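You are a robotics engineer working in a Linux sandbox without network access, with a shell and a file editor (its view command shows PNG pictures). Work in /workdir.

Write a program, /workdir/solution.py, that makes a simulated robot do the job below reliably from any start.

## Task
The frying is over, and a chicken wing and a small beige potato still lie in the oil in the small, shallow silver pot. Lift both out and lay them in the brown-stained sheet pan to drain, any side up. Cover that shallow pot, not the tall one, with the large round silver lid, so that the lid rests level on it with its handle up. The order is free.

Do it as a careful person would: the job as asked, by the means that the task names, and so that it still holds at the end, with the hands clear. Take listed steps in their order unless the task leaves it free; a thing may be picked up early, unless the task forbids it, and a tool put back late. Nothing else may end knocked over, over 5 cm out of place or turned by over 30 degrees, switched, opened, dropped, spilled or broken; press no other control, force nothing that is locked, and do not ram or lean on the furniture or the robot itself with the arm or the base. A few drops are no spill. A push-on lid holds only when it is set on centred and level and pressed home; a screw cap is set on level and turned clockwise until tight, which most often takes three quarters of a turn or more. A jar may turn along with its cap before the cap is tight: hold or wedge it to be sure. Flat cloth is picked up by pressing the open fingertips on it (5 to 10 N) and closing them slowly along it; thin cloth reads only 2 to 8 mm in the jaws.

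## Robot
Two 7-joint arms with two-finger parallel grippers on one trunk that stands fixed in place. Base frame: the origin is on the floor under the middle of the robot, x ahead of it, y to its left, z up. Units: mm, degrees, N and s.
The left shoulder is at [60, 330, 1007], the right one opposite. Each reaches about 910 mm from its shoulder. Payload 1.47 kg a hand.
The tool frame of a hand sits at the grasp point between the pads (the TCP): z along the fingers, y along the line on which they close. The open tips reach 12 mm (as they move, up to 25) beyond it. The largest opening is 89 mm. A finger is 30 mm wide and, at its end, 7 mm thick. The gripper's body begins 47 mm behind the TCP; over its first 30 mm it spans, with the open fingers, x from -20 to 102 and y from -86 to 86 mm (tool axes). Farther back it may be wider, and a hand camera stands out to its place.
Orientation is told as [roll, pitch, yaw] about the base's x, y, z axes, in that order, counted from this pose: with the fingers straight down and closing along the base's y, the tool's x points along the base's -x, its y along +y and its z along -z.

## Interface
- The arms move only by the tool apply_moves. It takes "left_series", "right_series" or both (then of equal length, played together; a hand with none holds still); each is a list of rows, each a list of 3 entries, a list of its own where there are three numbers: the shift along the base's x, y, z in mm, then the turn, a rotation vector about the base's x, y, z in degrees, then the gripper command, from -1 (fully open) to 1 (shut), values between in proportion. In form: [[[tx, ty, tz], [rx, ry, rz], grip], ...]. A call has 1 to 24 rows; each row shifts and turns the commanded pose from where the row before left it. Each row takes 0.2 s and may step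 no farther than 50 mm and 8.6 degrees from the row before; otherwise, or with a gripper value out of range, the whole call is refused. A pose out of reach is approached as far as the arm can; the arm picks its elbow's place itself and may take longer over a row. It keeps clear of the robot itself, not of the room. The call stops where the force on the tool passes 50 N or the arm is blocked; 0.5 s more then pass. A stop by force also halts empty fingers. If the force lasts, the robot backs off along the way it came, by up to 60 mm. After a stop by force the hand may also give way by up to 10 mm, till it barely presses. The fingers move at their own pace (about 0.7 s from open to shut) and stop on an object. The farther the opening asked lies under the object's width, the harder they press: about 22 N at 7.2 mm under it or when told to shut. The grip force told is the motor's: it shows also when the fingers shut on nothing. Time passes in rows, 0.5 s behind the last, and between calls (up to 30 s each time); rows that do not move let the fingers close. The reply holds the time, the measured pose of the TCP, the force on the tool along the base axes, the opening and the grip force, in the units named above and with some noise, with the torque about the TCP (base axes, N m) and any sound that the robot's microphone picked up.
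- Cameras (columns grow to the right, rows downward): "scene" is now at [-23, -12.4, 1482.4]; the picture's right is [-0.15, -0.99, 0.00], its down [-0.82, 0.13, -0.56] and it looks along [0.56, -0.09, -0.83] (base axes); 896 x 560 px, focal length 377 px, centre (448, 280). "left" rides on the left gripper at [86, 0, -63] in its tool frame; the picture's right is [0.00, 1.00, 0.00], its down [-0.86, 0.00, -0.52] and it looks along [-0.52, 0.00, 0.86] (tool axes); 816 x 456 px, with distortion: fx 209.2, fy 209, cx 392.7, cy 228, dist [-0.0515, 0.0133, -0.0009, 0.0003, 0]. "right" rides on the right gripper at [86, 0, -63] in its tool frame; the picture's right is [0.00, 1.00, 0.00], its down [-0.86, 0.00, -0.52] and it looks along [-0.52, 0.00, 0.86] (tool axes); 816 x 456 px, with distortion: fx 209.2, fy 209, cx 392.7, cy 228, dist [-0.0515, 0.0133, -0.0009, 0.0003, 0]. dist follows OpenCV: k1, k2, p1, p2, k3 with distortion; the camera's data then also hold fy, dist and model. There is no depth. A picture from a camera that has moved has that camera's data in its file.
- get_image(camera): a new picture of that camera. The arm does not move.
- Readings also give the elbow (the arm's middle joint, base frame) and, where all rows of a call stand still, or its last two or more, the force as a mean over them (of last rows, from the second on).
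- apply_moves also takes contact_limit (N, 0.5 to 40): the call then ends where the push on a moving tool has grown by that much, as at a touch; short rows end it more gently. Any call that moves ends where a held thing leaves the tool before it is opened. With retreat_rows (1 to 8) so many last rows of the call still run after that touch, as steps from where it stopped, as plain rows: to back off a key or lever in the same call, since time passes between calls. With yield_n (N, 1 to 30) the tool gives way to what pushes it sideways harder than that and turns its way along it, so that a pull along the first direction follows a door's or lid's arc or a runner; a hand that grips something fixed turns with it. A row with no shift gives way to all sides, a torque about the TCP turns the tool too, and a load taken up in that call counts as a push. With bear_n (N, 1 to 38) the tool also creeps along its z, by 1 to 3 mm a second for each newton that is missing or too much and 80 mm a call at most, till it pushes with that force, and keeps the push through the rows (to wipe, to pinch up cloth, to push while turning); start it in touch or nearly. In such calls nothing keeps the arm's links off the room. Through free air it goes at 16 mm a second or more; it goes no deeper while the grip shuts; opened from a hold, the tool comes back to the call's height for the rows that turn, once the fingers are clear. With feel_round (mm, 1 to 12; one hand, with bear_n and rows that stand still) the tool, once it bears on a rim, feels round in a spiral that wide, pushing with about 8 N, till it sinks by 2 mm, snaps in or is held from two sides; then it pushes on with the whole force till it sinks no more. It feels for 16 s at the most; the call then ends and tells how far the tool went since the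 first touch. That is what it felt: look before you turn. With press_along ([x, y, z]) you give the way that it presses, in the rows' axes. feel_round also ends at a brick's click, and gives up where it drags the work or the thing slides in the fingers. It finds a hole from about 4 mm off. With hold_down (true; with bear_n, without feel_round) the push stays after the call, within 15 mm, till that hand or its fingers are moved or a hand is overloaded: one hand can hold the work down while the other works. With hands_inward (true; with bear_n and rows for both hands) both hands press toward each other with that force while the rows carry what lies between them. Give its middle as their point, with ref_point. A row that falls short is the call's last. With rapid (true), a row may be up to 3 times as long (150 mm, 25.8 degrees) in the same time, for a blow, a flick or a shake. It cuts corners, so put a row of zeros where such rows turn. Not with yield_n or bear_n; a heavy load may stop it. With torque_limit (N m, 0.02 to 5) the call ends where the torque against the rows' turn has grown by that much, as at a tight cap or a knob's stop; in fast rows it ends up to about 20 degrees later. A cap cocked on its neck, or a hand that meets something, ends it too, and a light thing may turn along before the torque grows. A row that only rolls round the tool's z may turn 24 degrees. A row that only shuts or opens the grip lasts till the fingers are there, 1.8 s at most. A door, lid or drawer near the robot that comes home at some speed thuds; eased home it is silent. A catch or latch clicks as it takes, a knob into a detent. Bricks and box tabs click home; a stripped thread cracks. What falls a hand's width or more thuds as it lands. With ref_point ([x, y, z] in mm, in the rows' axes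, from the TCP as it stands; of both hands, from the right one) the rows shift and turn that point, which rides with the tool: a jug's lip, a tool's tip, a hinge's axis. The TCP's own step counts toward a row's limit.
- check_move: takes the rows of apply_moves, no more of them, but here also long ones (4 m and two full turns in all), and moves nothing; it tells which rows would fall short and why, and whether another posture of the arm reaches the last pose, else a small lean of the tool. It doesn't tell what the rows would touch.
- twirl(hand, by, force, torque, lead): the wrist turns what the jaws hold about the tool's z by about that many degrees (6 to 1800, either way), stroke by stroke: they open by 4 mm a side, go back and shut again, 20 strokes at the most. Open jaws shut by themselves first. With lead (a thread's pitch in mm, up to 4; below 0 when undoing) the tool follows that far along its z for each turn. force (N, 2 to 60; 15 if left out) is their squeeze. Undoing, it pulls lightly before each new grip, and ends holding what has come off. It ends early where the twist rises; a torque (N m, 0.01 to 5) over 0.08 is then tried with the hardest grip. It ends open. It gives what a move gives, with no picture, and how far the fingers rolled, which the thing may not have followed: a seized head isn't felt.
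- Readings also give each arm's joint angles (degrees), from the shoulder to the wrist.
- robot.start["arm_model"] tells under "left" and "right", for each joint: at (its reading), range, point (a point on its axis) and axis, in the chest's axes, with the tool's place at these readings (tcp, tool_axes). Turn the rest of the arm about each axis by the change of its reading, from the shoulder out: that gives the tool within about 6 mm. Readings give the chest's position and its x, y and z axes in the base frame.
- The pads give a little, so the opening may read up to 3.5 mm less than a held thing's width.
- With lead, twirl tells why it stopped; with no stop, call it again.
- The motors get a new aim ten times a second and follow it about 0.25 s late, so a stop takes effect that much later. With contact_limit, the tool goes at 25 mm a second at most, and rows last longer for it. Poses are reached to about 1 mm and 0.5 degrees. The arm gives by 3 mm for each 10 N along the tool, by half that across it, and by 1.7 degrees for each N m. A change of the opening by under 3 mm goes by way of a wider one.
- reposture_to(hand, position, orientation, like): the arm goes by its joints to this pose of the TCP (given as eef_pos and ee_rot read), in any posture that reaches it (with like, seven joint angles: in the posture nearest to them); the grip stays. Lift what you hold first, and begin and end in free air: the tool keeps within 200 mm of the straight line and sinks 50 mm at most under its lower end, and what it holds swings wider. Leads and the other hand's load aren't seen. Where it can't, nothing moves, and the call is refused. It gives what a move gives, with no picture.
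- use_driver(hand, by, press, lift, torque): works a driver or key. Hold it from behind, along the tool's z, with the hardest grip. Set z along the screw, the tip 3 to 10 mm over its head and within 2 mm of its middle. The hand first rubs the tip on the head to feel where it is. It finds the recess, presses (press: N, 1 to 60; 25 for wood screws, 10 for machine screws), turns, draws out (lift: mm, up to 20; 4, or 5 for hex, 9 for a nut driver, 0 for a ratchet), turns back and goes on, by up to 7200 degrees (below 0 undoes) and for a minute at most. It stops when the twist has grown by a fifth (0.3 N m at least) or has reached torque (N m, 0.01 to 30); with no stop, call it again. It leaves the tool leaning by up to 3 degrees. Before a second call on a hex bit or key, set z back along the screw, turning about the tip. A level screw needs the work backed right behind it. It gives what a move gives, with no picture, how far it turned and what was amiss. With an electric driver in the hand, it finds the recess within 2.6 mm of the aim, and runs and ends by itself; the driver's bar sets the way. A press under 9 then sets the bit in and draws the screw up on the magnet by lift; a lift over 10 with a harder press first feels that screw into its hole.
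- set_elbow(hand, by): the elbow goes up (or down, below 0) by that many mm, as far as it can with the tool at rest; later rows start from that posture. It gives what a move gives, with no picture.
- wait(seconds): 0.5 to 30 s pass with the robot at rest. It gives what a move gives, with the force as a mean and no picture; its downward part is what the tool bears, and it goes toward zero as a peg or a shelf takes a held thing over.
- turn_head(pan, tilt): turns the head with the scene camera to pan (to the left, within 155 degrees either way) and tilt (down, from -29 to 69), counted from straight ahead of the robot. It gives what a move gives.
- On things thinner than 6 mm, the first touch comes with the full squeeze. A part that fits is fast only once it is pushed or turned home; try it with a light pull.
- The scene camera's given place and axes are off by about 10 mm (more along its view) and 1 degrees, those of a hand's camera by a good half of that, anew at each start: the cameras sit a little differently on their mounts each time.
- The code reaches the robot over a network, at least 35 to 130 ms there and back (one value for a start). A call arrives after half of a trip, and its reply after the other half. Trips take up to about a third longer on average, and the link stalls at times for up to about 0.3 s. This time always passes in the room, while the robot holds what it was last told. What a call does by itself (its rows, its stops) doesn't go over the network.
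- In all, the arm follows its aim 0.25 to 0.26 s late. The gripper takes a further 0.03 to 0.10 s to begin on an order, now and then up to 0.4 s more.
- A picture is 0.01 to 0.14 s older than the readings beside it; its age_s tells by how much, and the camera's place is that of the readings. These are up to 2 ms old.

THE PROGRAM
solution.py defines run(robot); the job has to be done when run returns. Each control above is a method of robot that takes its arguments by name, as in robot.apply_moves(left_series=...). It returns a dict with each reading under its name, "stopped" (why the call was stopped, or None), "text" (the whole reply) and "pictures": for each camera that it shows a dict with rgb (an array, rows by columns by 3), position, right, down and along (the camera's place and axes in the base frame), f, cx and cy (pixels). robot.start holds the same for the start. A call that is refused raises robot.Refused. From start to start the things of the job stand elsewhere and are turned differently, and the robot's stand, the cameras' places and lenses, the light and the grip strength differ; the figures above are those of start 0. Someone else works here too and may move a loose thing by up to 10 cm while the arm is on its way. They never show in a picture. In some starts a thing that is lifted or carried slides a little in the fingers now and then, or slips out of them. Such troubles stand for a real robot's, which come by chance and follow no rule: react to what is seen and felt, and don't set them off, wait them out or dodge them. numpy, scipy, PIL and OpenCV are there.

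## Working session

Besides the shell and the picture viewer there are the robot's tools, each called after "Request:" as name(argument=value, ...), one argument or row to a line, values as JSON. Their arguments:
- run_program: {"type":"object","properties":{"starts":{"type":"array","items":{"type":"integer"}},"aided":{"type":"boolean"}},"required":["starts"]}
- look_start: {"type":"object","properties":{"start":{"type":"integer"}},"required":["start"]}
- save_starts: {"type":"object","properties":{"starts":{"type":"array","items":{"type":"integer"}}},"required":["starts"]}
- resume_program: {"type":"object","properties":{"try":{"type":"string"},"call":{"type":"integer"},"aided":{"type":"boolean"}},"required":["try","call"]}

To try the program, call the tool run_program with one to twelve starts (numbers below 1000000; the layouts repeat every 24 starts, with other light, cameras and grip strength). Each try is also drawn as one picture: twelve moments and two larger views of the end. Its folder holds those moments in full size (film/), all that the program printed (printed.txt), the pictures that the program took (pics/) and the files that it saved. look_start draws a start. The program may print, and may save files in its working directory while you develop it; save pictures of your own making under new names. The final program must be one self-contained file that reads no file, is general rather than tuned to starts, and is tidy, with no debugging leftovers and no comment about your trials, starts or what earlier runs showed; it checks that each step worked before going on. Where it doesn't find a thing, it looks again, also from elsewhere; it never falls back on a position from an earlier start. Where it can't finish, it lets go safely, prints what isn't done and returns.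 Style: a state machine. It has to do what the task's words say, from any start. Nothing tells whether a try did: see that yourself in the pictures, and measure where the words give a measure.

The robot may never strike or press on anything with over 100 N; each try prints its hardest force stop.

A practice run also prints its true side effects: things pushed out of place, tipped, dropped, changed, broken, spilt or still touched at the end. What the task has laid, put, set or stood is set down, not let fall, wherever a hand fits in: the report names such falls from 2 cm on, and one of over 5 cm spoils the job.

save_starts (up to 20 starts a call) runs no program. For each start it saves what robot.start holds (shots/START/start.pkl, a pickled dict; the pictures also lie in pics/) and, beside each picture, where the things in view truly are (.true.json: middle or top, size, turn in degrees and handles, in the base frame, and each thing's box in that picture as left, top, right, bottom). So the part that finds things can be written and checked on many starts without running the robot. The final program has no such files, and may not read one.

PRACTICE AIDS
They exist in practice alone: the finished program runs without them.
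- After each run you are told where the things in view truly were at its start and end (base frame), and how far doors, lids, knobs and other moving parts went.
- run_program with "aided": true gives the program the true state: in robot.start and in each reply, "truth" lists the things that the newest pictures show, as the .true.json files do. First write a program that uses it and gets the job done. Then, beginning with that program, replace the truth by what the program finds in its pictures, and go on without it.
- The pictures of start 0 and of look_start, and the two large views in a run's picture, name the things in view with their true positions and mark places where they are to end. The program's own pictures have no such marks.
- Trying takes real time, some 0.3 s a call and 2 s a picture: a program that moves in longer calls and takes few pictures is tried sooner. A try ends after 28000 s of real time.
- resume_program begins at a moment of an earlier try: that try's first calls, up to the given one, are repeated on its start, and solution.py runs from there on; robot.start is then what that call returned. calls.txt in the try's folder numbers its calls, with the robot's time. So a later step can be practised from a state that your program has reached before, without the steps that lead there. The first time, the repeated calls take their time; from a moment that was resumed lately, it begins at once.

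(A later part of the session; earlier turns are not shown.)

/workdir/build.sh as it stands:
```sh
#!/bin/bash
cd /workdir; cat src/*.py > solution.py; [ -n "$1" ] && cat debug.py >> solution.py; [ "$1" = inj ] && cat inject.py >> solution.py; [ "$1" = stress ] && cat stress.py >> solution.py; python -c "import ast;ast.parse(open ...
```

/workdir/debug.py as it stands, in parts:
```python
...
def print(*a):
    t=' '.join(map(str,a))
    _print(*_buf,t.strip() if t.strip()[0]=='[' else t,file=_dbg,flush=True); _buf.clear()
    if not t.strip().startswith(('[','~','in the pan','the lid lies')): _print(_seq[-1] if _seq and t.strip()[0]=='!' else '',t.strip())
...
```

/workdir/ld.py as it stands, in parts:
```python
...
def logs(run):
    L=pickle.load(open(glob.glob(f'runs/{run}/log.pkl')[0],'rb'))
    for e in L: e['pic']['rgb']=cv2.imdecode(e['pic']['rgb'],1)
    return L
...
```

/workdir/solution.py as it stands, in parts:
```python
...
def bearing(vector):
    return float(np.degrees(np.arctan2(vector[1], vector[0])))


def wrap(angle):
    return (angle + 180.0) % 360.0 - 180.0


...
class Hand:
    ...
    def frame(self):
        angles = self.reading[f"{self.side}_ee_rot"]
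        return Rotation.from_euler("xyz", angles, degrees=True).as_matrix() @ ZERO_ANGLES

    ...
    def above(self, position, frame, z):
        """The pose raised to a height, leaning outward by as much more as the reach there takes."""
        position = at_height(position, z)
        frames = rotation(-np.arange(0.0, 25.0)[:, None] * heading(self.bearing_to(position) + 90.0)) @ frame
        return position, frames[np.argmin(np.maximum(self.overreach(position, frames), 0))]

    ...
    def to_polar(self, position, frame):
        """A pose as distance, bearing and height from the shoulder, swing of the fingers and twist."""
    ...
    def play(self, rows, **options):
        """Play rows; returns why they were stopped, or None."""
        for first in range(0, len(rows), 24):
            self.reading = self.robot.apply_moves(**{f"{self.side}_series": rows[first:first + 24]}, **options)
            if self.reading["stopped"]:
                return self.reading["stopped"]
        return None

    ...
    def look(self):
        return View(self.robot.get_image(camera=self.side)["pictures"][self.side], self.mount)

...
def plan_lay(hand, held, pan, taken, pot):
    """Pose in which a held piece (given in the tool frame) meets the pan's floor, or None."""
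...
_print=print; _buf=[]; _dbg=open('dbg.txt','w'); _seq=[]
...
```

```bash
cd /workdir && cat src/a_geom.py src/b_vision.py src/c_find.py
```

```text
"""Lift a chicken wing and a potato out of the shallow pot into the sheet pan, then cover the pot.

Units are mm, degrees and newtons, in the robot's base frame unless a name says otherwise.
"""
from collections import Counter
from dataclasses import dataclass
from itertools import chain

import cv2
import numpy as np
from scipy import ndimage
from scipy.optimize import least_squares
from scipy.spatial import ConvexHull, cKDTree
from scipy.spatial.transform import Rotation

# Sizes of the things; heights count from the surface that the thing stands on.
POT_RADIUS, POT_INNER, POT_LIP, POT_BASE = 115.0, 109.0, 119.0, 113.0
POT_HEIGHT, POT_FLOOR, POT_HANDLE_HEIGHT = 100.0, 3.5, 88.0
LID_RADIUS, LID_GROOVE, LID_PLATE, LID_BAR = 165.0, (140.0, 151.0), 12.0, 40.0
PAN_HALF, PAN_RIM, PAN_FLOOR = (227.0, 164.0), 24.0, 3.0
FOOD_RADIUS = 17.0
WORK_HEIGHTS = np.arange(690.0, 820.0, 15.0)
NEAR_HEIGHTS = np.arange(-36.0, 37.0, 12.0)

UP = np.array([0.0, 0.0, 1.0])


# ---------------------------------------------------------------------------- geometry

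def rotation(vector):
    """Rotation matrix of a rotation vector in degrees."""
    return Rotation.from_rotvec(np.array(vector, float), degrees=True).as_matrix()


def turn_between(start, end):
    """Rotation vector, in degrees, that takes one orientation to another."""
    return Rotation.from_matrix(end @ start.T).as_rotvec(degrees=True)


def heading(angle):
    """Level unit vector(s) at an angle from the x axis."""
    angle = np.radians(angle)
    return np.stack([np.cos(angle), np.sin(angle), np.zeros_like(angle)], -1)


def bearing(vector):
    return float(np.degrees(np.arctan2(vector[1], vector[0])))


def wrap(angle):
    return (angle + 180.0) % 360.0 - 180.0


def flat_distance(a, b):
    """Distance of points as seen from above."""
    return np.linalg.norm(np.subtract(a, b)[..., :2], axis=-1)


def at_height(point, z):
    return np.array([point[0], point[1], z], float)


# ---------------------------------------------------------------------------- vision

RIM_SAMPLES = 120


class View:
    """A picture and its camera; `mount` corrects the camera's stated pose (shift, then turn)."""

    def __init__(self, picture, mount=np.zeros(6)):
        self.picture = picture
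        axes = np.array([picture["right"], picture["down"], picture["along"]], float).T
        self.position = np.array(picture["position"], float) + axes @ mount[:3]
        self.axes = axes @ rotation(mount[3:])
        self.focal = np.array([picture["f"], picture.get("fy", picture["f"])], float)
        self.middle = np.array([picture["cx"], picture["cy"]], float)
        self.distortion = picture.get("dist", np.zeros(5))

    def project(self, points):
        """Pixels of points; far outside the picture for those beside or behind the camera."""
        local = (np.asarray(points, float) - self.position) @ self.axes
        ahead = local[..., 2] > 0.3 * np.linalg.norm(local, axis=-1)
        x, y = np.moveaxis(local[..., :2] / np.where(ahead, local[..., 2], np.inf)[..., None], -1, 0)
        k1, k2, p1, p2, k3 = self.distortion
        r2 = x * x + y * y
        scale = 1 + r2 * (k1 + r2 * (k2 + r2 * k3))
        bent = np.stack([x * scale + 2 * p1 * x * y + p2 * (r2 + 2 * x * x),
                         y * scale + 2 * p2 * x * y + p1 * (r2 + 2 * y * y)], -1)
        return np.where(ahead[..., None], bent * self.focal + self.middle, -1000.0)

    def sample(self, points):
        """Colours at a 2-D array of points, and whether each lies in the picture."""
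        pixels = self.project(points).astype(np.float32)
        rgb = np.asarray(self.picture["rgb"], np.float32)
        inside = ((pixels >= 0) & (pixels <= [rgb.shape[1] - 1, rgb.shape[0] - 1])).all(-1)
        return cv2.remap(rgb, pixels, None, cv2.INTER_LINEAR, borderMode=cv2.BORDER_REPLICATE), inside

    def brightness(self, points):
        """Log brightness, so that contrasts do not depend on the exposure."""
        colours, inside = self.sample(points)
        return np.log(colours.mean(-1) + 20.0), inside


def plane_grid(centre, half, step):
    """Points of a level square about `centre`; rows run along x and columns along y."""
    ticks = np.arange(-(half // step), half // step + 1) * step
    x, y = np.meshgrid(ticks, ticks, indexing="ij")
    return np.stack([x, y, np.zeros_like(x)], -1) + np.asarray(centre, float)


def edge_field(view, grid):
    """Directions in which the picture darkens on a grid; strong edges have unit length."""
    level, inside = view.brightness(grid)
    level = cv2.GaussianBlur(level, (0, 0), 0.9)
    slope = -np.stack(np.gradient(level), -1)
    valid = ndimage.binary_erosion(inside, iterations=2)[..., None]
    return (valid * slope / (np.linalg.norm(slope, axis=-1, keepdims=True) + 0.02)).astype(np.float32)


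def ring_score(view, grid, radius):
    """For every grid point, how well a bright disc of this radius about it fits the picture."""
    step = grid[1, 0, 0] - grid[0, 0, 0]
    offsets = plane_grid(np.zeros(3), radius + 3 * step, step)[..., :2]
    distance = np.linalg.norm(offsets, axis=-1, keepdims=True)
    weight = np.exp(-0.5 * ((distance - radius) / (0.7 * step)) ** 2)
    kernel = (weight / weight.sum() * offsets / np.maximum(distance, 1.0)).astype(np.float32)
    field = edge_field(view, grid)
    return sum(cv2.filter2D(field[..., i], -1, kernel[..., i], borderType=cv2.BORDER_CONSTANT)
               for i in (0, 1))


def search_rings(view, rings, around, half, heights):
    """Foot point and score of the best match of coaxial rings (radius, height, weight)."""
    best = (None, -np.inf)
    for height in heights:
        grid = plane_grid(at_height(around, height), half + rings[0][0], 4.0)
        score = sum(weight * ring_score(view, grid + lift * UP, radius) for radius, lift, weight in rings)
        score[np.abs(grid[..., :2] - around[:2]).max(-1) > half] = -1.0
        index = np.unravel_index(score.argmax(), score.shape)
        if score[index] > best[1]:
            best = (grid[index], float(score[index]))
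    return best


def rim_travel(before, after, centre, radius):
    """How far a rim has moved between two pictures of a fixed camera, or None if it is hidden."""
    half, step = 150.0, 2.0
    near = plane_grid(centre, radius + 12, step)
    band = np.abs(flat_distance(near, centre) - radius) < 10
    pattern = edge_field(before, near) * band[..., None]
    field = edge_field(after, plane_grid(centre, radius + 12 + half, step))
    score = cv2.matchTemplate(field, pattern, cv2.TM_CCORR) / np.sum(pattern ** 2)
    index = np.unravel_index(score.argmax(), score.shape)
    return np.append(np.array(index) * step - half, 0.0) if score[index] > 0.35 else None


def rim_points(view, centre, radius, reach):
    """Points near a circle where the picture darkens most sharply on the way outward."""
    outward = heading(np.linspace(0.0, 360.0, RIM_SAMPLES, endpoint=False))
    offsets = np.arange(-reach - 2, reach + 2.1, 0.5)
    level, inside = view.brightness(centre + outward[:, None] * (radius + offsets)[:, None])
    fall = -ndimage.gaussian_filter1d(np.exp(level), 2.0, axis=1, order=1)[:, 4:-4]
    rows, peak = np.arange(len(fall)), fall.argmax(1).clip(1, fall.shape[1] - 2)
    before, top, after = (fall[rows, peak + i] for i in (-1, 0, 1))
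    keep = inside.all(1) & (top > 1.5) & (top >= np.maximum(before, after))
    shift = 0.25 * (before - after) / np.minimum(before - 2 * top + after, -1e-6)
    return (centre + outward * (radius + offsets[4:-4][peak] + shift)[:, None])[keep]


def rim_misfit(centre, radius, origin, rays):
    """How far outside a level circle each ray passes."""
    hits = origin + rays * ((centre - origin)[2] / rays[:, 2:])
    return flat_distance(hits, centre) - radius


def fit_rim(view, centre, radius):
    """Middle of a level rim of known radius, and the share of the rim that confirms it."""
    for reach in (12, 5):
        rays = rim_points(view, centre, radius, reach) - view.position
        if len(rays) < 20:
            return centre, 0.0
        centre = least_squares(rim_misfit, centre, args=(radius, view.position, rays), loss="cauchy", f_scale=0.8).x
    return centre, np.sum(np.abs(rim_misfit(centre, radius, view.position, rays)) < 1.5) / RIM_SAMPLES


def calibrate_mount(pictures, centres, radius):
    """Camera correction under which one rim, seen from several sides, is in one place.

    Returns the correction, the rim's middle and the worst picture's share of fitting points.
    """
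    sights = []
    for picture, centre in zip(pictures, centres):
        view = View(picture)
        points = rim_points(view, centre, radius, 4)
        points = points[np.abs(rim_misfit(centre, radius, view.position, points - view.position)) < 2]
        sights.append((picture, (points - view.position) @ view.axes))

    def misfits(x):
        views = [(View(picture, x[3:]), local) for picture, local in sights]
        return [rim_misfit(x[:3], radius, v.position, local @ v.axes.T) for v, local in views]

    prior = np.array([0.25, 0.25, 0.15, 2.0, 2.0, 2.0])
    start = np.r_[np.mean(centres, 0), np.zeros(6)]
    fit = least_squares(lambda x: np.concatenate(misfits(x) + [x[3:] * prior]), start,
                        loss="soft_l1", f_scale=0.8).x
    return fit[3:], fit[:3], min(np.mean(np.abs(m) < 1.2) for m in misfits(fit))


# ---------------------------------------------------------------------------- finding the things

def tint(colours):
    """Log ratios red to green and green to blue, which shade and exposure leave alone."""
    level = np.log(np.asarray(colours, np.float32) + 8.0)
    return level[..., :2] - level[..., 1:]


def white_point(pictures):
    """Tint of grey things: most bright, unclipped pixels show concrete or bare metal."""
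    pixels = np.concatenate([np.asarray(p["rgb"])[::4, ::4].reshape(-1, 3) for p in pictures])
    return np.median(tint(pixels[(pixels.mean(1) > 90) & (pixels.max(1) < 250)]), 0)


def find_pot(view, around, half, heights):
    """Foot point of the shallow pot from a distant view, or None."""
    rings = [(POT_LIP, POT_HEIGHT, 1.0), (POT_BASE, 2.0, 0.6)]
    foot, score = search_rings(view, rings, around, half, heights)
    return foot if score > 0.7 else None


def measure_rim(view, foot, half, radius, height):
    """Foot point of a round thing near `foot` from a close view of its rim, or None."""
    heights = foot[2] + np.array([-12.0, 0.0, 12.0])
    rough, _ = search_rings(view, [(radius, height, 1.0)], foot, half, heights)
    centre, share = fit_rim(view, rough + height * UP, radius)
    return centre - height * UP if share > 0.5 else None


def find_pot_rim(view, foot):
    """Foot point of the pot from a close view, when its height is only roughly known."""
    rough, _ = search_rings(view, [(POT_LIP, POT_HEIGHT, 1.0)], foot, 150, foot[2] + np.arange(-60.0, 61.0, 10.0))
    return measure_rim(view, rough, 12, POT_LIP, POT_HEIGHT)


def pot_handle_bearing(view, pot):
    """Direction of the line through the pot's handles: two bright loops round dark holes."""
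    bars = [(156, y) for y in range(-30, 31, 6)] + [(x, y) for x in range(126, 151, 6) for y in (-40, 40)]
    holes = [(137, y) for y in range(-20, 21, 5)]
    angles = np.arange(0.0, 360.0, 2.0)
    frames = np.stack([heading(angles), heading(angles + 90)], 1)
    bright, dark = (view.brightness(pot + POT_HANDLE_HEIGHT * UP + np.array(spots) @ frames)[0].mean(1)
                    for spots in (bars, holes))
    return float(angles[np.argmax((bright - dark).reshape(2, -1).sum(0))])


def find_lid(view, around, half):
    """Foot point of the lid from a distant view, or None."""
    rings = [(LID_RADIUS, LID_PLATE, 1.0), (LID_GROOVE[0], LID_PLATE, 0.5), (LID_GROOVE[1], LID_PLATE, -0.5)]
    foot, score = search_rings(view, rings, around, half, around[2] + NEAR_HEIGHTS)
    return at_height(foot, around[2]) if score > 0.7 else None


def measure_lid(view, foot):
    return measure_rim(view, foot, 150, LID_RADIUS, LID_PLATE)


def lid_bar_bearing(view, lid):
    """Direction of the lid's bar handle, the only straight line on the smooth plate."""
    grid = plane_grid(lid + (LID_BAR - 10) * UP, 45, 1.0)
    level, _ = view.brightness(grid)
    along_x, along_y = np.gradient(cv2.GaussianBlur(level, (0, 0), 1.2))
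    middle = flat_distance(grid, lid) < 28
    doubled = np.sum((along_x + 1j * along_y)[middle] ** 2)
    return float(np.degrees(np.angle(doubled)) / 2 + 90)


@dataclass
class Pan:
    """The sheet pan: the middle of its underside and the direction of its long sides."""
    centre: np.ndarray
    yaw: float

    def local(self, points):
        """Coordinates along and across the pan."""
        return (np.asarray(points) - self.centre) @ heading(np.array([self.yaw, self.yaw + 90.0])).T

    def margin(self, points):
        """How far points lie inside the pan's outer edge."""
        return (np.array(PAN_HALF) - np.abs(self.local(points))).min(-1)

    def wall(self):
        """Points along the pan's sloping wall."""
        grid = plane_grid(self.centre, 290, 4.0)
        return grid[np.abs(self.margin(grid) - 10) < 10]


def find_pan(view, white, around, half):
    """The pan as a thin bright rectangle round a brown patch, or None."""
    step = 4.0
    grid = plane_grid(around + PAN_RIM * UP, half + 280, step)
    colours, inside = view.sample(grid)
    shade = tint(colours) - white
    brown = (inside & (shade[..., 0] > 0.15) & (shade[..., 1] > 0.05)).astype(np.float32)
    ridge = cv2.morphologyEx(view.brightness(grid)[0], cv2.MORPH_TOPHAT, np.ones((5, 5)))
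    ridge = inside * ridge / (ridge + 0.1)
    offsets = plane_grid(np.zeros(3), 290, step)
    within = np.abs(grid[..., :2] - around[:2]).max(-1) <= half
    best = (None, 0.5)
    for yaw in np.arange(0.0, 180.0, 2.0):
        depth = Pan(np.zeros(3), yaw).margin(offsets)
        parts = [(ridge, np.exp(-0.5 * ((depth - 2.5) / 2.5) ** 2), 1.0), (brown, depth > 70, 0.4)]
        score = within * sum(weight * cv2.filter2D(image, -1, (kernel / kernel.sum()).astype(np.float32))
                             for image, kernel, weight in parts)
        index = np.unravel_index(score.argmax(), score.shape)
        if score[index] > best[1]:
            best = (Pan(grid[index] - PAN_RIM * UP, yaw), score[index])
    return best[0]


@dataclass
class Piece:
    """A piece of food: the middle of its thickest part, and its outline at that height."""
    name: str
    core: np.ndarray
    outline: np.ndarray

    def shifted(self, travel):
        return Piece(self.name, self.core + travel, self.outline + travel)

    def seen_from(self, position, frame):
        """The piece in the coordinates of another frame."""
        return Piece(self.name, (self.core - position) @ frame, (self.outline - position) @ frame)


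def food_masks(colours, white):
    """Where a picture shows the yellow of the potato and the pink of the wing."""
    red, yellow = np.moveaxis(cv2.GaussianBlur((tint(colours) - white).astype(np.float32), (0, 0), 1.2), -1, 0)
    glaring = colours[..., 0] > 250
    potato = (yellow > 0.17) & (yellow < 0.45) & (glaring | (red > 0.03)) & (red < 0.25)
    pale = (yellow < 0.13) & (red < 0.25) & ~ndimage.binary_dilation(potato, iterations=3)
    pink = pale & (red > 0.07)
    # Glare hides the pink: a small glaring patch that borders on pink belongs to the wing.
    smooth = ndimage.gaussian_gradient_magnitude(colours.mean(-1), 1.0) < 4
    patches, _ = ndimage.label(glaring & pale & smooth)
    small = np.bincount(patches.ravel()) < 2000
    bordering = np.unique(patches[ndimage.binary_dilation(pink, iterations=4)])
    joined = np.isin(patches, bordering) & small[patches]
    return {"potato": potato, "wing": pink | (ndimage.binary_dilation(joined, iterations=4) & glaring & pale)}


def find_food(view, white, centre, half, allowed):
    """Pieces lying on the level of `centre` where `allowed(points)` holds, by name."""
    grid = plane_grid(centre + FOOD_RADIUS * UP, half, 1.0)
    colours, inside = view.sample(grid)
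    usable = inside & allowed(grid) & (colours.mean(-1) > 70)
    pieces = {}
    for name, mask in food_masks(colours, white).items():
        mask = ndimage.binary_fill_holes(ndimage.binary_opening(mask & usable, iterations=2))
        depth = ndimage.distance_transform_edt(mask)
        labels, count = ndimage.label(mask)
        radii = np.array(ndimage.maximum(depth, labels, np.arange(count + 1))) / FOOD_RADIUS
        label = np.abs(radii - 1).argmin()
        if 0.7 < radii[label] < 1.5:
            blob = labels == label
            core = grid[blob & (depth > 0.8 * depth[blob].max())].mean(0)
            pieces[name] = Piece(name, core, grid[blob & (depth < 1.2)])
    return pieces
```

```bash
cd /workdir && ls runs | awk -F_ '{print $1}' | sort | uniq -c | tr '\n' ' '; echo; for d in runs/022_* runs/029_*; do echo -n "$d: "; grep -o 'potato cl [0-9-]* w [0-9]* polar \[[^]]*\]' $d/dbg.txt | head -1; done; for d in runs/030_*; do echo $d $(cat $d/stress.txt); done
```

```text
      1 003       1 004       1 005       1 006       1 007       1 008       1 009      12 010      12 011       1 012       3 013       6 014      12 015      10 019       4 020       4 021      12 022       4 023       6 024       6 025       6 026       6 027       4 028       5 029       8 030 
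runs/022_start11868: potato cl 22 w 49 polar [787. -20. 783. -12. -21. -28.]
runs/022_start123462: potato cl 18 w 48 polar [814.  -9. 785. -16. -28. -21.]
runs/022_start250014: potato cl 18 w 48 polar [815.  -9. 784. -16. -28. -21.]
runs/022_start333345: potato cl 22 w 50 polar [787. -20. 782. -12. -21. -28.]
runs/022_start402775: potato cl 21 w 50 polar [788. -20. 783. -12. -21. -35.]
runs/022_start51237: potato cl 17 w 49 polar [815.  -9. 783. -16. -28. -28.]
runs/022_start618340: potato cl 20 w 49 polar [835.   7. 785.  -9. -35. -14.]
runs/022_start73418: potato cl 21 w 50 polar [787. -20. 783. -12. -21. -35.]
runs/022_start777007: potato cl 22 w 50 polar [789. -20. 782. -12. -21. -28.]
runs/022_start864211: potato cl 17 w 48 polar [813.  -9. 785. -16. -28. -21.]
runs/022_start90211: potato cl 18 w 49 polar [815.  -9. 784. -16. -28. -35.]
runs/022_start999983: potato cl 17 w 49 polar [815.  -9. 782. -16. -28. -28.]
runs/029_start24: potato cl 23 w 50 polar [810. -17. 783. -16. -28. -28.]
runs/029_start25: potato cl 17 w 49 polar [817.  -9. 784. -18. -31. -35.]
runs/029_start26: potato cl 22 w 49 polar [787. -20. 782. -12. -21. -28.]
runs/029_start42: potato cl 18 w 49 polar [837.   7. 785. -10. -39. -14.]
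runs/029_start52: potato cl 18 w 49 polar [838.   7. 784. -10. -39. -14.]
runs/030_start0 F22 |0s 3,19 w51|13s 2,17 w51|19s 0,16 w51 held 31
runs/030_start1 F27 |0s 0,16 w51 held 30
runs/030_start2 F28 |0s 1,16 w52 held 37
runs/030_start25 F28 |0s 1,18 w52 held 29
runs/030_start26 F28 |0s 3,15 w51|12s -1,14 w51|14s -6,13 w51|28s -11,13 w50 held 39
runs/030_start4 F22 |0s -2,17 w51 held 37
runs/030_start42 F27 |0s -2,15 w52|22s -6,14 w51|34s -10,12 w51|37s -12,10 w50 held 37
runs/030_start49 F27 |0s 1,18 w51 held 30
```

```bash
cd /workdir && cat data.py ld.py; cat shots/300/pics/*scene.true.json | head -80; diff <(sed -n '/^def plan_grasp/,/^def plan_push/p' src_before_tidy/e_plan.py) <(sed -n '/^def plan_grasp/,/^def plan_push/p' src/e_plan.py)
```

```text
import glob,pickle,numpy as np
np.set_printoptions(precision=1,suppress=True,linewidth=170)
def src(*parts):
    g={}; import sys,types
    m=types.ModuleType('sol'); sys.modules['sol']=m
    exec(compile(''.join(open(f).read() for f in sorted(glob.glob('src/*.py')) if f[4] in parts),'sol','exec'),m.__dict__); return m
def pic(s,n):
    d=pickle.load(open(glob.glob(f'runs/01[01]_start{s}/{n}.pkl')[0],'rb')); return list(d['pictures'].values())[0]
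def tru(s):
    T={}
    for n in ('s0','p0','n0','l0'):
        for t in pickle.load(open(glob.glob(f'runs/01[01]_start{s}/{n}.pkl')[0],'rb'))['truth']:
            if 'top' not in t or 'pan' not in T: T[[k for k in('wing','potato','lid','fry pot','pan','') if k in t['name']][0].replace('fry ','')]=t
    for t in T.values(): t['p']=np.array(t.get('centre',t.get('top')))
    return T
import pickle,cv2,glob,numpy as np
def logs(run):
    L=pickle.load(open(glob.glob(f'runs/{run}/log.pkl')[0],'rb'))
    for e in L: e['pic']['rgb']=cv2.imdecode(e['pic']['rgb'],1)
    return L
if __name__=='__main__':
    import sys; from mont import mont
    L=logs(sys.argv[1])
    if len(sys.argv)==2: print([(e['call'],e['fn'][0]) for e in L])
    else:
        ims=[]
        for e in L:
            if str(e['call']) in sys.argv[2:]: im=e['pic']['rgb'].copy(); cv2.putText(im,f"{e['call']} {e['fn'][0]}",(5,20),0,.7,(0,255,0),2); ims.append(cv2.resize(im,(612,342),interpolation=cv2.INTER_AREA))
        mont(ims,min(3,len(ims)),'v.png')
{"time_s": 0.0, "things": [{"name": "stained sheet pan", "top": [683.0, -35.0, 755.0], "size": [290.0, 410.0], "yaw": -135.0}, {"name": "new potato", "centre": [803.0, -611.0, 771.0], "size": [52.0, 40.0, 34.0], "yaw": -135.0, "tilt": 15, "foot_top_z": [748.0, 795.0], "box": [585, 98, 602, 111]}, {"name": "pot lid", "centre": [320.0, -272.0, 775.0], "size": [330.0, 330.0, 45.0], "yaw": -26.0, "tilt": 0, "foot_top_z": [752.0, 797.0], "handles": [[320.0, -272.0, 792.0]], "box": [454, 218, 612, 359]}, {"name": "shallow fry pot", "centre": [771.0, -573.0, 802.0], "size": [329.0, 230.0, 100.0], "yaw": -45.0, "tilt": 0, "foot_top_z": [752.0, 852.0], "handles": [[660.0, -462.0, 840.0], [882.0, -684.0, 840.0]], "box": [542, 56, 644, 150]}]}1c1
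< def plan_grasp(hand, piece, obstacles, pot, tight=False):
---
> def plan_grasp(hand, piece, obstacles, pot, retreat=None):
4c4
<     A tight grasp, for a piece at the wall, opens less and takes it with the edge of the pads.
---
>     With a retreat it is a tight one, for a piece at the wall: it opens less and stays that far short.
5a6
>     tight = retreat is not None
10c11
<         middles += along * np.clip(0.15 * along @ (pot - piece.core), -8, 8)[:, None]
---
>         middles += along * np.clip(0.2 * along @ (pot - piece.core), -retreat, retreat)[:, None]
13c14
<     depth = np.maximum((FOOD_RADIUS - 1 - corner) / -frames[:, 2, 2], 4.0)
---
>     depth = np.maximum((FOOD_RADIUS - 1 - corner) / -frames[:, 2, 2], 12.0)
18c19
<     openings = np.round((widths + (12 if tight else 22)) / 4) * 4
---
>     openings = np.round((widths + (10 if tight else 22)) / 4) * 4
30a32,33
>         if tight:
>             merits -= 100 * (clearance < TIGHT_ROOM)
34c37,38
<             best = Grasp(piece, positions[index], frames[index], widths[index], opening, clearance[top], merits[top])
---
>             best = Grasp(piece, positions[index], frames[index], widths[index], opening,
>                          clearance[top], merits[top])
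```

```bash
cd /workdir && cat > creep.py <<'EOF'


def inject(job,spy):
    out=open('stress.txt','w'); lp=job.lay_piece; last=[None]; t0=[0]
    see=spy.see; full={}
    def see2(d):
        see(d)
        for t in d.get('truth') or []:
            if 'potato' in t['name']: full.update(t)
    spy.see=see2
    def note(tag,force=False):
        h=job.hand; p=(spy.T['potato'][0]-h.position)@h.frame; v=np.array([p[0],p[2],h.opening])
        g=-h.frame[2]
        if force or last[0] is None or np.abs(v-last[0]).max()>1.3:
            _print(f'{tag} {spy.t-t0[0]:.1f}s p{p.round(1)} w{h.opening:.1f} g{g.round(2)} relyaw {wrap(full["yaw"]-bearing(h.frame[:,1])):.0f} tilt {full["tilt"]} F{h.reading[h.side+"_grip_force"]:.0f}',file=out,flush=True); last[0]=v
    co=job.close_on
    def close(g):
        r=co(g); t0[0]=spy.t
        if r: note('closed',True)
        return r
    job.close_on=close
    def lay():
        h=job.hand; note('lifted',True); a=(h.position,h.frame)
        b=h.above(*plan_lay(h,job.held,job.pan,[],job.pot),job.rim_height+75)
        _print('from',h.to_polar(*a).round(),'to',h.to_polar(*b).round(),file=out)
        for k,goal in enumerate((b,a,b,a,b)):
            rows=h.rows((h.position,h.frame),goal,30.0)
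            for i in range(0,len(rows),6):
                s=h.play(rows[i:i+6]); note(f'leg{k} row{i}/{len(rows)}')
                if s: _print(' OUT',round(spy.t-t0[0]),file=out,flush=True); job.held=None; return 'finish'
        note('end',True); h.look(); lp(); return 'finish'
    job.lay_piece=lay
EOF
./build.sh dev; cat creep.py >> solution.py
```

```text
1560 solution.py
```

Request:
run_program(
  starts=[26,42,0,1],
  aided=true,
)

```text
start 26: the program ran to its end; ended at 102 s after 64 calls; force stops 0; side effects: none; picture: runs/031_start26/film.png
truly, at the start (base frame, mm): chicken wing middle [738.0, -544.0, 772.0], turned -135.0 degrees; stained sheet pan top [683.0, -35.0, 755.0], turned -135.0 degrees; new potato middle [803.0, -611.0, 771.0], turned -135.0 degrees; pot lid middle [342.0, -243.0, 775.0], turned -52.0 degrees; shallow fry pot middle [771.0, -573.0, 802.0], turned -45.0 degrees
truly, at the end (base frame, mm): chicken wing middle [738.0, -544.0, 772.0], turned -135.0 degrees; stained sheet pan top [683.0, -35.0, 755.0], turned -135.0 degrees; new potato middle [689.0, -91.0, 771.0], turned -63.0 degrees; pot lid middle [342.0, -243.0, 775.0], turned -52.0 degrees; shallow fry pot middle [771.0, -573.0, 802.0], turned -45.0 degrees
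truly, parts that move: yellow lighter trigger slides from 0 (shut) to 9 (open) mm: -0 at the start, -0 to -0 on the way, -0 at the end; thermometer spring clip turns from -8 (shut) to 30 (open) degrees: -5.7 at the start, -5.7 to -5.7 on the way, -5.7 at the end
 not done: the potato is not in the pan; the wing is not in the pan; the pot is not covered
 C i P L

start 42: the program ran to its end; ended at 127 s after 72 calls; force stops 0; side effects: none; picture: runs/031_start42/film.png
truly, at the start (base frame, mm): stained sheet pan top [408.0, 758.0, 755.0], turned -90.0 degrees; new potato middle [899.0, 436.0, 771.0], turned -90.0 degrees; pot lid middle [448.0, 309.0, 775.0], turned 12.0 degrees; shallow fry pot middle [850.0, 440.0, 802.0], turned 0.0 degrees; stained sheet pan middle [408.0, 758.0, 765.0], turned -89.0 degrees
truly, at the end (base frame, mm): stained sheet pan top [408.0, 758.0, 755.0], turned -90.0 degrees; new potato middle [461.0, 723.0, 771.0], turned -33.0 degrees; pot lid middle [448.0, 309.0, 775.0], turned 12.0 degrees; shallow fry pot middle [850.0, 440.0, 802.0], turned 0.0 degrees
truly, parts that move: yellow lighter trigger slides from 0 (shut) to 9 (open) mm: -0 at the start, -0 to -0 on the way, -0 at the end
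 not done: the potato is not in the pan; the wing is not in the pan; the pot is not covered
 C i P L

start 0: the program ran to its end; ended at 75 s after 45 calls; force stops 0; side effects: potato was dropped, not set down; new potato was let fall 12 cm into its place; picture: runs/031_start0/film.png
truly, at the start (base frame, mm): chicken wing middle [773.0, -508.0, 772.0], turned -135.0 degrees; stained sheet pan top [718.0, 0.0, 755.0], turned -135.0 degrees; new potato middle [838.0, -575.0, 771.0], turned -135.0 degrees; pot lid middle [316.0, -210.0, 775.0], turned -64.0 degrees; shallow fry pot middle [806.0, -537.0, 802.0], turned -45.0 degrees
truly, at the end (base frame, mm): chicken wing middle [773.0, -508.0, 772.0], turned -135.0 degrees; stained sheet pan top [718.0, 0.0, 755.0], turned -135.0 degrees; new potato middle [762.0, -577.0, 767.0], turned 101.0 degrees; pot lid middle [316.0, -210.0, 775.0], turned -64.0 degrees; shallow fry pot middle [806.0, -537.0, 802.0], turned -45.0 degrees
truly, parts that move: yellow lighter trigger slides from 0 (shut) to 9 (open) mm: -0 at the start, -0 to -0 on the way, -0 at the end
pick_piece ! stop 41 stopped in row 6 (right hand): the held thing left the tool; the commanded pose is now the measured one
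pick_piece !  heard: thud 41
 not done: the potato is not in the pan; the wing is not in the pan; the pot is not covered
 C i P

start 1: the program ran to its end; ended at 94 s after 57 calls; force stops 0; side effects: none; picture: runs/031_start1/film.png
truly, at the start (base frame, mm): stained sheet pan top [754.0, 106.0, 755.0], turned -135.0 degrees; new potato middle [873.0, -469.0, 771.0], turned -135.0 degrees; pot lid middle [375.0, -155.0, 775.0], turned -37.0 degrees; shallow fry pot middle [842.0, -431.0, 802.0], turned -45.0 degrees
truly, at the end (base frame, mm): chicken wing middle [808.0, -402.0, 772.0], turned -135.0 degrees; stained sheet pan top [754.0, 106.0, 755.0], turned -135.0 degrees; new potato middle [778.0, 38.0, 771.0], turned -66.0 degrees; pot lid middle [375.0, -155.0, 775.0], turned -37.0 degrees; shallow fry pot middle [842.0, -431.0, 802.0], turned -45.0 degrees
truly, parts that move: yellow lighter trigger slides from 0 (shut) to 9 (open) mm: -0 at the start, -0 to -0 on the way, -0 at the end; thermometer spring clip turns from -8 (shut) to 30 (open) degrees: -5.7 at the start, -5.7 to -5.7 on the way, -5.7 at the end
 not done: the potato is not in the pan; the wing is not in the pan; the pot is not covered
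 C i P L
```

```bash
cd /workdir && for d in runs/031_*; do echo $d; cat $d/stress.txt; cat $d/dbg.txt | grep -v '^$' | cut -c1-220 | sed -n 3,6p; done
```

```text
runs/031_start0
closed 0.0s p[ 1.6 -0.1 19.3] w51.5 g[-0.5 -0.   0.8] relyaw 0 tilt 15 F22
lifted 3.4s p[ 0.2 -0.5 18.4] w51.5 g[-0.5 -0.   0.8] relyaw -1 tilt 11 F22
from [805. -17. 926. -16. -28. -28.] to [746.  21. 925.   3. -28.   5.]
leg0 row0/18 5.4s p[-2.   0.  17.4] w51.0 g[-0.5 -0.   0.9] relyaw -1 tilt 11 F21
leg0 row6/18 7.4s p[-5.4 -0.3 16.9] w51.0 g[-0.5 -0.   0.9] relyaw -2 tilt 13 F21
leg2 row6/18 18.4s p[-8.5 -0.6 14.8] w51.0 g[-0.5 -0.   0.9] relyaw -3 tilt 17 F21
leg3 row12/18 25.8s p[-118.1   55.9  115.9] w0.2 g[-0.5 -0.   0.8] relyaw -124 tilt 127 F12
 OUT 26
inspect_pot [18 t=28] potErr [-0.9 -0.4 -1.8] potato cl 23 w 48 polar [807. -17. 783. -16. -28. -28.]
pick_piece [29 t=45] width 51.5 q [ -9.  58. -10.  47. -12.  49.  38.]
   ! stop 41 stopped in row 6 (right hand): the held thing left the tool; the commanded pose is now the measured one
   !  heard: thud 41
runs/031_start1
closed 0.0s p[-1.   0.9 16. ] w51.1 g[-0.6 -0.   0.8] relyaw -7 tilt 15 F28
lifted 3.5s p[-0.7  0.5 15.5] w51.1 g[-0.6 -0.   0.8] relyaw -7 tilt 15 F28
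from [819.  -9. 927. -18. -31. -28.] to [799.  27. 926.   3. -36.   5.]
end 31.7s p[-0.9  0.7 16.3] w51.1 g[-0.6 -0.   0.8] relyaw -8 tilt 16 F28
inspect_pot [18 t=30] potErr [-0.2 -1.3 -0.8] potato cl 18 w 48 polar [817.  -9. 784. -18. -31. -28.]
pick_piece [29 t=46] width 51.1 q [ -1.  60.  -9.  45. -17.  46.  42.]
lay_piece [53 t=86]
not done: the potato is not in the pan; the wing is not in the pan; the pot is not covered
runs/031_start26
closed 0.0s p[ 2.2 -0.3 15.4] w50.6 g[-0.4 -0.   0.9] relyaw 3 tilt 14 F28
lifted 3.6s p[ 3.  -0.6 15.3] w50.6 g[-0.4 -0.   0.9] relyaw 4 tilt 14 F28
from [785. -20. 925. -12. -21. -28.] to [707.  22. 926.   2. -24.   5.]
leg0 row6/20 7.7s p[ 0.4 -0.5 15.2] w50.6 g[-0.4  0.   0.9] relyaw 1 tilt 12 F27
leg0 row12/20 9.5s p[-1.5 -1.3 14.2] w50.6 g[-0.4  0.   0.9] relyaw 1 tilt 12 F27
leg1 row12/20 16.0s p[-4.  -1.  13.8] w50.6 g[-0.4 -0.   0.9] relyaw -0 tilt 12 F27
leg2 row6/20 21.2s p[-6.3 -0.3 13. ] w50.6 g[-0.4 -0.   0.9] relyaw -1 tilt 14 F27
leg3 row0/20 25.9s p[-9.4 -0.6 11.8] w50.7 g[-0.4  0.   0.9] relyaw -2 tilt 15 F27
leg4 row0/20 32.9s p[-12.4  -0.4  10.4] w50.7 g[-0.4 -0.   0.9] relyaw -3 tilt 16 F26
end 37.7s p[-12.   -0.3  10.6] w50.7 g[-0.4  0.   0.9] relyaw -3 tilt 16 F26
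inspect_pot [18 t=29] potErr [-1.2  0.  -1.3] potato cl 22 w 49 polar [786. -20. 783. -12. -21. -28.]
pick_piece [29 t=47] width 50.6 q [-14.  57.  -8.  46.  -7.  57.  34.]
lay_piece [60 t=94]
not done: the potato is not in the pan; the wing is not in the pan; the pot is not covered
runs/031_start42
closed 0.0s p[-1.4 -0.6 15.9] w51.3 g[-0.7 -0.   0.8] relyaw 7 tilt 15 F28
lifted 3.7s p[-1.3 -0.6 15.7] w51.3 g[-0.6 -0.   0.8] relyaw 6 tilt 15 F28
from [837.   7. 928. -10. -39. -14.] to [565.  44. 927.   6. -15.   7.]
end 42.8s p[-1.4 -0.6 15.8] w51.2 g[-0.3  0.1  1. ] relyaw -2 tilt 30 F26
inspect_pot [28 t=49] potErr [-0.5 -0.5  0.5] potato cl 18 w 49 polar [837.   7. 784. -10. -39. -14.]
pick_piece [39 t=67] width 51.3 q [-29.  66.  45.  50. -38.  37.  -5.]
lay_piece [68 t=119]
not done: the potato is not in the pan; the wing is not in the pan; the pot is not covered
```

```bash
cd /workdir && cat stress.py inject.py; for d in 024_start0 026_start4 029_start25 029_start26 029_start42; do echo == $d; cut -c1-200 runs/$d/printed.txt | head -20; grep -a '~ potato' runs/$d/dbg.txt | head -4 | cut -c1-160; done
```

```text
def inject(job,spy):
    rng=np.random.default_rng(int(abs(spy.start['left_eef_pos'][0]*1000+spy.start['right_contact_force'][0]*77+spy.start['left_contact_force'][1]*1e4)))
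    job.MOST_VISITS={k:v*3 for k,v in job.MOST_VISITS.items()}
    left={'potato':3,'wing':1}; carry=job.carry; cnt=Counter(); out=open('stress.txt','w')
    def where(pc):
        h=job.hand; b=h.bearing_to(job.pot)
        return f'{pc.name[0]} r{flat_distance(pc.core,job.pot):.0f} a{wrap(bearing(pc.core-job.pot)-b):.0f} D{h.distance_to(job.pot):.0f}'
    def pose(G):
        p=job.hand.to_polar(G.position,G.frame); return f'sw({p[3]:.0f},{p[4]:.0f}) tw{p[5]:.0f}'
    def log(*a): _print(spy.n,*a,file=out,flush=True)
    pp=job.pick_piece
    def pick():
        G=job.grasp; h=job.hand; s=f'PICK {where(G.piece)} {pose(G)} cl{G.clearance:.0f} w{G.width:.0f}'; cnt.clear(); job.at=None
        try: r=pp()
        except Trouble as t: log(s,job.at,'FAIL',str(t)[-60:]); raise
        log(s,job.at,f'held {h.opening}',r); return r
    job.pick_piece=pick
    fp=job.fetch_piece
    def fetch():
        G=job.grasp; t0=spy.T.get(G.piece.name,[np.zeros(3)])[0]; s=f'FETCH {where(G.piece)} {pose(G)} cl{G.clearance:.0f} w{G.width:.0f}'
        try: r=fp()
        except Trouble as t: log(s,'FAIL',str(t)[-60:]); raise
        log(s,'moved',flat_distance(spy.T.get(G.piece.name,[np.zeros(3)])[0],t0).round()); return r
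    job.fetch_piece=fetch
    sp=job.shift_piece
    def shift():
        P=job.push; t0=spy.T.get(P.piece.name,[np.zeros(3)])[0]; s=f'PUSH {where(P.piece)} {pose(P)} by {np.linalg.norm(P.travel):.0f}'
        try: r=sp()
        except Trouble as t: log(s,'FAIL',str(t)[-60:]); raise
        log(s,'moved',((spy.T.get(P.piece.name,[np.zeros(3)])[0]-t0)@P.travel/np.linalg.norm(P.travel)).round()); return r
    job.shift_piece=shift
    ft=Hand.feel_toward
    def feel(h,position,force,step,frame=None):
        p0=h.position; r=ft(h,position,force,step,frame)
        if step==4 and _seq[-1]=='fetch_piece':
            w=(position-p0)/np.linalg.norm(position-p0); F_=np.array(h.reading[h.side+'_contact_force'])
            _print(f"[{'STOP ' if r else ''}{np.linalg.norm(h.position-p0):.0f}/{np.linalg.norm(position-p0):.0f} F{F_@w:.1f}]",end='\n' if force>10 else '',file=out)
        return r
    Hand.feel_toward=feel
    def c(position,frame=None,step=30.0):
        h=job.hand; name=getattr(job.held,'name','lid'); key=(_seq[-1],name); cnt[key]+=1
        if key[0]=='pick_piece' and cnt[key]==1: job.at=f'dz{h.position[2]-job.grasp.position[2]:.0f} w{h.opening:.0f}'
        if key[0]=='lay_piece' and cnt[key]==2 and left[name]:
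            left[name]-=1
            p=job.pot+rng.uniform(60,85)*heading(rng.uniform(0,360)); f=tool_frame(h.bearing_to(p),30,h.bearing_to(p)+rng.uniform(-50,50))
            pos,f=h.above(p-f@job.held.core,f,job.rim_height+75); carry(pos,f); carry(at_height(p-f@job.held.core,job.rim_height+15),f)
            h.open_to(h.opening+25); job.held=None; h.rise_to(job.rim_height+60); log('drop',name); raise Again()
        try: carry(position,frame,step)
        except Trouble as t:
            if key[0]=='lay_piece': log('CARRY FAIL',str(t)[-90:-50])
            raise
    job.carry=c
    class Again(Exception): pass
    lp=job.lay_piece
    def lay():
        try: return lp()
        except Again: return 'inspect_pot'
    job.lay_piece=lay
    job.sight_pot=lambda:'finish'

LIDS={(316,-210):0,(375,-155):1,(342,-243):2,(371,-153):3,(442,305):4,(373,-110):5,(389,-68):6,(292,-249):7,(327,-327):8,(315,-228):9,(395,-102):10,(484,-232):11,(320,-272):12,(281,-224):13,(508,-41):14,(364,-146):15,(429,-163):16,(444,-187):17,(448,309):18,(396,-55):19,(349,-123):20,(524,-242):21,(358,-147):22,(379,-177):23}
def inject(job,spy):
    lay=LIDS[min(LIDS,key=lambda k:flat_distance((*k,0),spy.T['lid'][0]))]; todo=list(PLAN.get(lay,[])); _print('layout',lay,todo)
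    carry=job.carry; cnt=Counter()
    def let_go():
        h=job.hand; h.open_to(h.opening+25); h.open_to(0); job.last_held_at=h.position; raise Trouble('(injected slip)')
    def c(position,frame=None,step=30.0):
        h=job.hand; name=getattr(job.held,'name','lid'); key=(_seq[-1],name); cnt[key]+=1
        if todo and todo[0][:3]==(*key,cnt[key]):
            t=todo.pop(0); frame=h.frame if frame is None else frame
            if isinstance(t[3],float): h.move(*h.from_polar(h.to_polar(h.position,h.frame)*(1-t[3])+t[3]*h.to_polar(position,frame)),step)
            else:
                p=job.pot+t[3][0]*heading(h.bearing_to(job.pot)+t[3][1]); h.rise_to(job.rim_height+25); h.move(*h.above(p-h.frame@job.held.core,h.frame,job.rim_height+25))
            cnt.clear(); let_go()
        carry(position,frame,step)
    job.carry=c
    def once(name,fn,after=False):
        f=getattr(job,name); done=[]
        def g(*a):
            if not done and not after: done.append(1); fn()
            r=f(*a)
            if not done: done.append(1); fn()
            return r
        setattr(job,name,g)
    for t in list(todo):
        if t[0]=='lid_off':
            todo.remove(t); once('track_pot',lambda t=t:setattr(job,'pot',job.pot+t[1]),True)
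        if t[0]=='lid_moved':
            todo.remove(t); once('locate_lid',lambda t=t:setattr(job,'lid',job.lid+t[1]),True)
        if t[0]=='pan_moved':
            todo.remove(t); once('lay_piece',lambda t=t:setattr(job,'pan',Pan(job.pan.centre+t[1],job.pan.yaw+10)))
PLAN={0:[('lay_piece','potato',1,0.33),('lay_piece','wing',1,0.6),('lid_off',[25,25,0])],
 1:[('lay_piece','potato',1,1.0),('lay_piece','wing',1,0.85),('cover_pot','lid',3,0.4)],
 2:[('pick_piece','potato',2,(80,170)),('lid_moved',[60,70,0]),('pan_moved',[-70,60,0]),('cover_pot','lid',3,0.6)],
 4:[('pick_piece','potato',2,(80,20)),('pick_piece','wing',2,(70,-100)),('cover_pot','lid',2,1.0)]}
== 024_start0
lay_piece ! stop 35 stopped in row 5 (right hand): the held thing left the tool; the commanded pose is now the measured one
 lay_piece: the potato has slipped out of the fingers
 done
 C i P L REC c P L c i sh i sh i P L c i r s PL CV cl c
== 026_start4
lay_piece ! stop 62 stopped in row 23 (left hand): the held thing left the tool; the commanded pose is now the measured one
lay_piece !  heard: thud 62
 lay_piece: the move was stopped: stopped in row 23 (left hand): the held thing left the tool; the commanded pose is now the measured one
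 inspect_pot: the hand cannot get at the food
inspect_pot !  heard: thud, thud, thud, thud 275
 inspect_pot: the pot cannot be measured
 inspect_pot: the pot cannot be measured
 inspect_pot: the pot cannot be measured
 inspect_pot: the pot cannot be measured
 inspect_pot: the pot cannot be measured
 not done: the wing is not in the pan; the pot is not covered
 C i P L i P L REC c i P L i DRAW i sh i P L i P L i sh i P L i DRAW i sh i sh i sh i P i sh i P L c i r i REC i REC i REC i REC i
   ~ potato [844. 361. 767.] -> [809. 338. 767.] yaw 161.0 tilt 127 call 100
   ~ potato [808. 338. 767.] -> [771. 311. 767.] yaw 165.0 tilt 127 call 192
   ~ potato [771. 311. 767.] -> [749. 232. 768.] yaw 167.0 tilt 131 call 203
shift_piece    ~ potato [748. 231. 767.] -> [743. 238. 767.] yaw 170.0 tilt 127 call 219
== 029_start25
lay_piece ! stop 32 stopped in row 14 (right hand): the held thing left the tool; the commanded pose is now the measured one
 lay_piece: the move was stopped: stopped in row 14 (right hand): the held thing left the tool; the commanded pose is now the measured one
 inspect_pot: the hand cannot get at the food
 pick_piece: the hand met something on the way to the potato
 pick_piece: the hand met something on the way to the potato
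 pick_piece: the hand met something on the way to the potato
 pick_piece: the hand met something on the way to the potato
 pick_piece: the hand met something on the way to the potato
 not done: the potato is not in the pan; the wing is not in the pan; the pot is not covered
 C i P L REC c i sh i P L i DRAW i DRAW i r i SEEK P REC i SEEK P REC i SEEK P REC i SEEK P REC i SEEK P
== 029_start26
lay_piece ! stop 187 stopped in row 20 (right hand): the held thing left the tool; the commanded pose is now the measured one
 lay_piece: the move was stopped: stopped in row 20 (right hand): the held thing left the tool; the commanded pose is now the measured one
 not done: the pot is not covered
 C i P L i P L i P L i sh i P L i sh i sh i P L c i FETCH i P L REC c P L c i r
fetch_piece    ~ potato [ 824. -645.  767.] -> [ 799. -605.  768.] yaw -8.0 tilt 129 call 170
== 029_start42
lay_piece ! stop 421 stopped in row 20 (left hand): the held thing left the tool; the commanded pose is now the measured one
lay_piece !  heard: thud 421
 lay_piece: the move was stopped: stopped in row 20 (left hand): the held thing left the tool; the commanded pose is now the measured one
 pick_piece: the hand met something on the way to the potato
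 pick_piece: the hand met something on the way to the potato
 pick_piece: the hand met something on the way to the potato
 pick_piece: the hand met something on the way to the potato
 pick_piece: the hand met something on the way to the potato
 not done: the potato is not in the pan; the pot is not covered
 C i P L i sh i sh i sh i P L i P L i sh i sh i sh i sh i sh i sh i FETCH i sh i P L c i sh i sh i sh i sh i sh i sh i FETCH i DRAW i FETCH i FETCH i DRAW i FETCH i P L REC c i SEEK P c i SEEK P REC i
shift_piece    ~ potato [924. 447. 771.] -> [917. 453. 772.] yaw -63.0 tilt 12 call 78
   ~ potato [917. 453. 772.] -> [914. 456. 773.] yaw -61.0 tilt 10 call 79
   ~ potato [914. 456. 773.] -> [906. 466. 773.] yaw -61.0 tilt 12 call 80
shift_piece    ~ potato [908. 497. 771.] -> [915. 490. 771.] yaw -25.0 tilt 15 call 256
```

```bash
cd /workdir && cat > t21.py <<'EOF'
from ld import logs; import numpy as np
np.set_printoptions(precision=0,suppress=True)
for r in ('029_start25','029_start42'):
    L=logs(r); e=L[-1]; T=e['T']; d=T['potato'][0]-T['pot'][0]
    print(r,T['potato'],T['pot'],'r',np.hypot(*d[:2]),'bearing',np.degrees(np.arctan2(d[1],d[0])),[(e['call'],e['fn'][0]) for e in L[-6:]])
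EOF
python t21.py; tail -3 runs/029_start25/stress.txt; tail -3 runs/029_start42/stress.txt
```

```text
029_start25 (array([ 762., -279.,  777.]), -96.0) (array([ 839., -422.,  802.]), -38.0) r 162.4130536625674 bearing 118.30075576600639 [(180, 'look_into_pot'), (182, 'look_into_pot'), (184, 'look_into_pot'), (186, 'look_from_above'), (188, 'look_from_above'), (191, 'still_there')]
029_start42 (array([695., 458., 767.]), -101.0) (array([832., 409., 802.]), 2.0) r 145.49914089093448 bearing 160.31968691030963 [(605, 'look_into_pot'), (607, 'look_into_pot'), (609, 'look_into_pot'), (611, 'look_from_above'), (613, 'look_from_above'), (616, 'still_there')]
158 PICK p r164 a125 D785 sw(-10,-6) tw119 cl21 w37 None FAIL the hand met something on the way to the potato
175 PICK p r163 a125 D785 sw(3,-2) tw-63 cl18 w37 None FAIL the hand met something on the way to the potato
192 PICK p r163 a125 D785 sw(3,-2) tw-63 cl19 w37 None FAIL the hand met something on the way to the potato
579 PICK p r149 a152 D776 sw(-4,-7) tw-35 cl18 w50 None FAIL the hand met something on the way to the potato
595 PICK p r148 a152 D775 sw(-4,-7) tw-35 cl18 w50 None held 71.9 check_pan
617 PICK p r149 a152 D776 sw(-4,-7) tw-35 cl18 w51 None FAIL the hand met something on the way to the potato
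```

```bash
cd /workdir && python ld.py 029_start25 186 188 191 && cp v.png v1.png && python ld.py 029_start42 611 613 616 && python -c "
import cv2,numpy as np
cv2.imwrite('v.png',np.vstack([cv2.imread('v1.png'),cv2.imread('v.png')]))"
```

```text
(no output)
```

View /workdir/v.png

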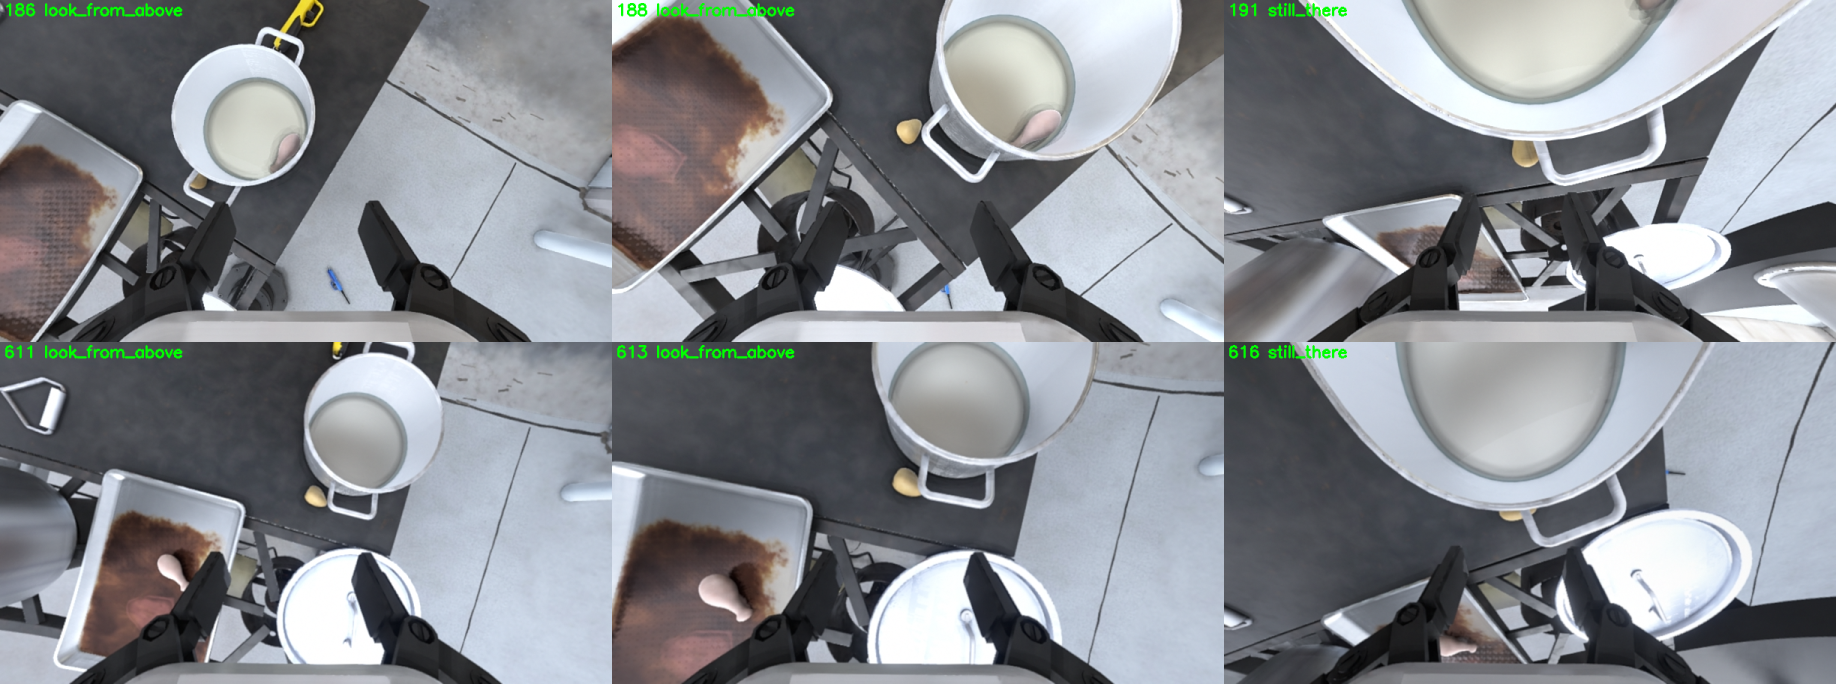

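```bash
cd /workdir && ./build.sh && awk 'length>116' solution.py | head; python -m pyflakes solution.py 2>&1 | head; cp solution.py solution_v32.py
```

```text
1508 solution.py
python3.13: No module named pyflakes
```

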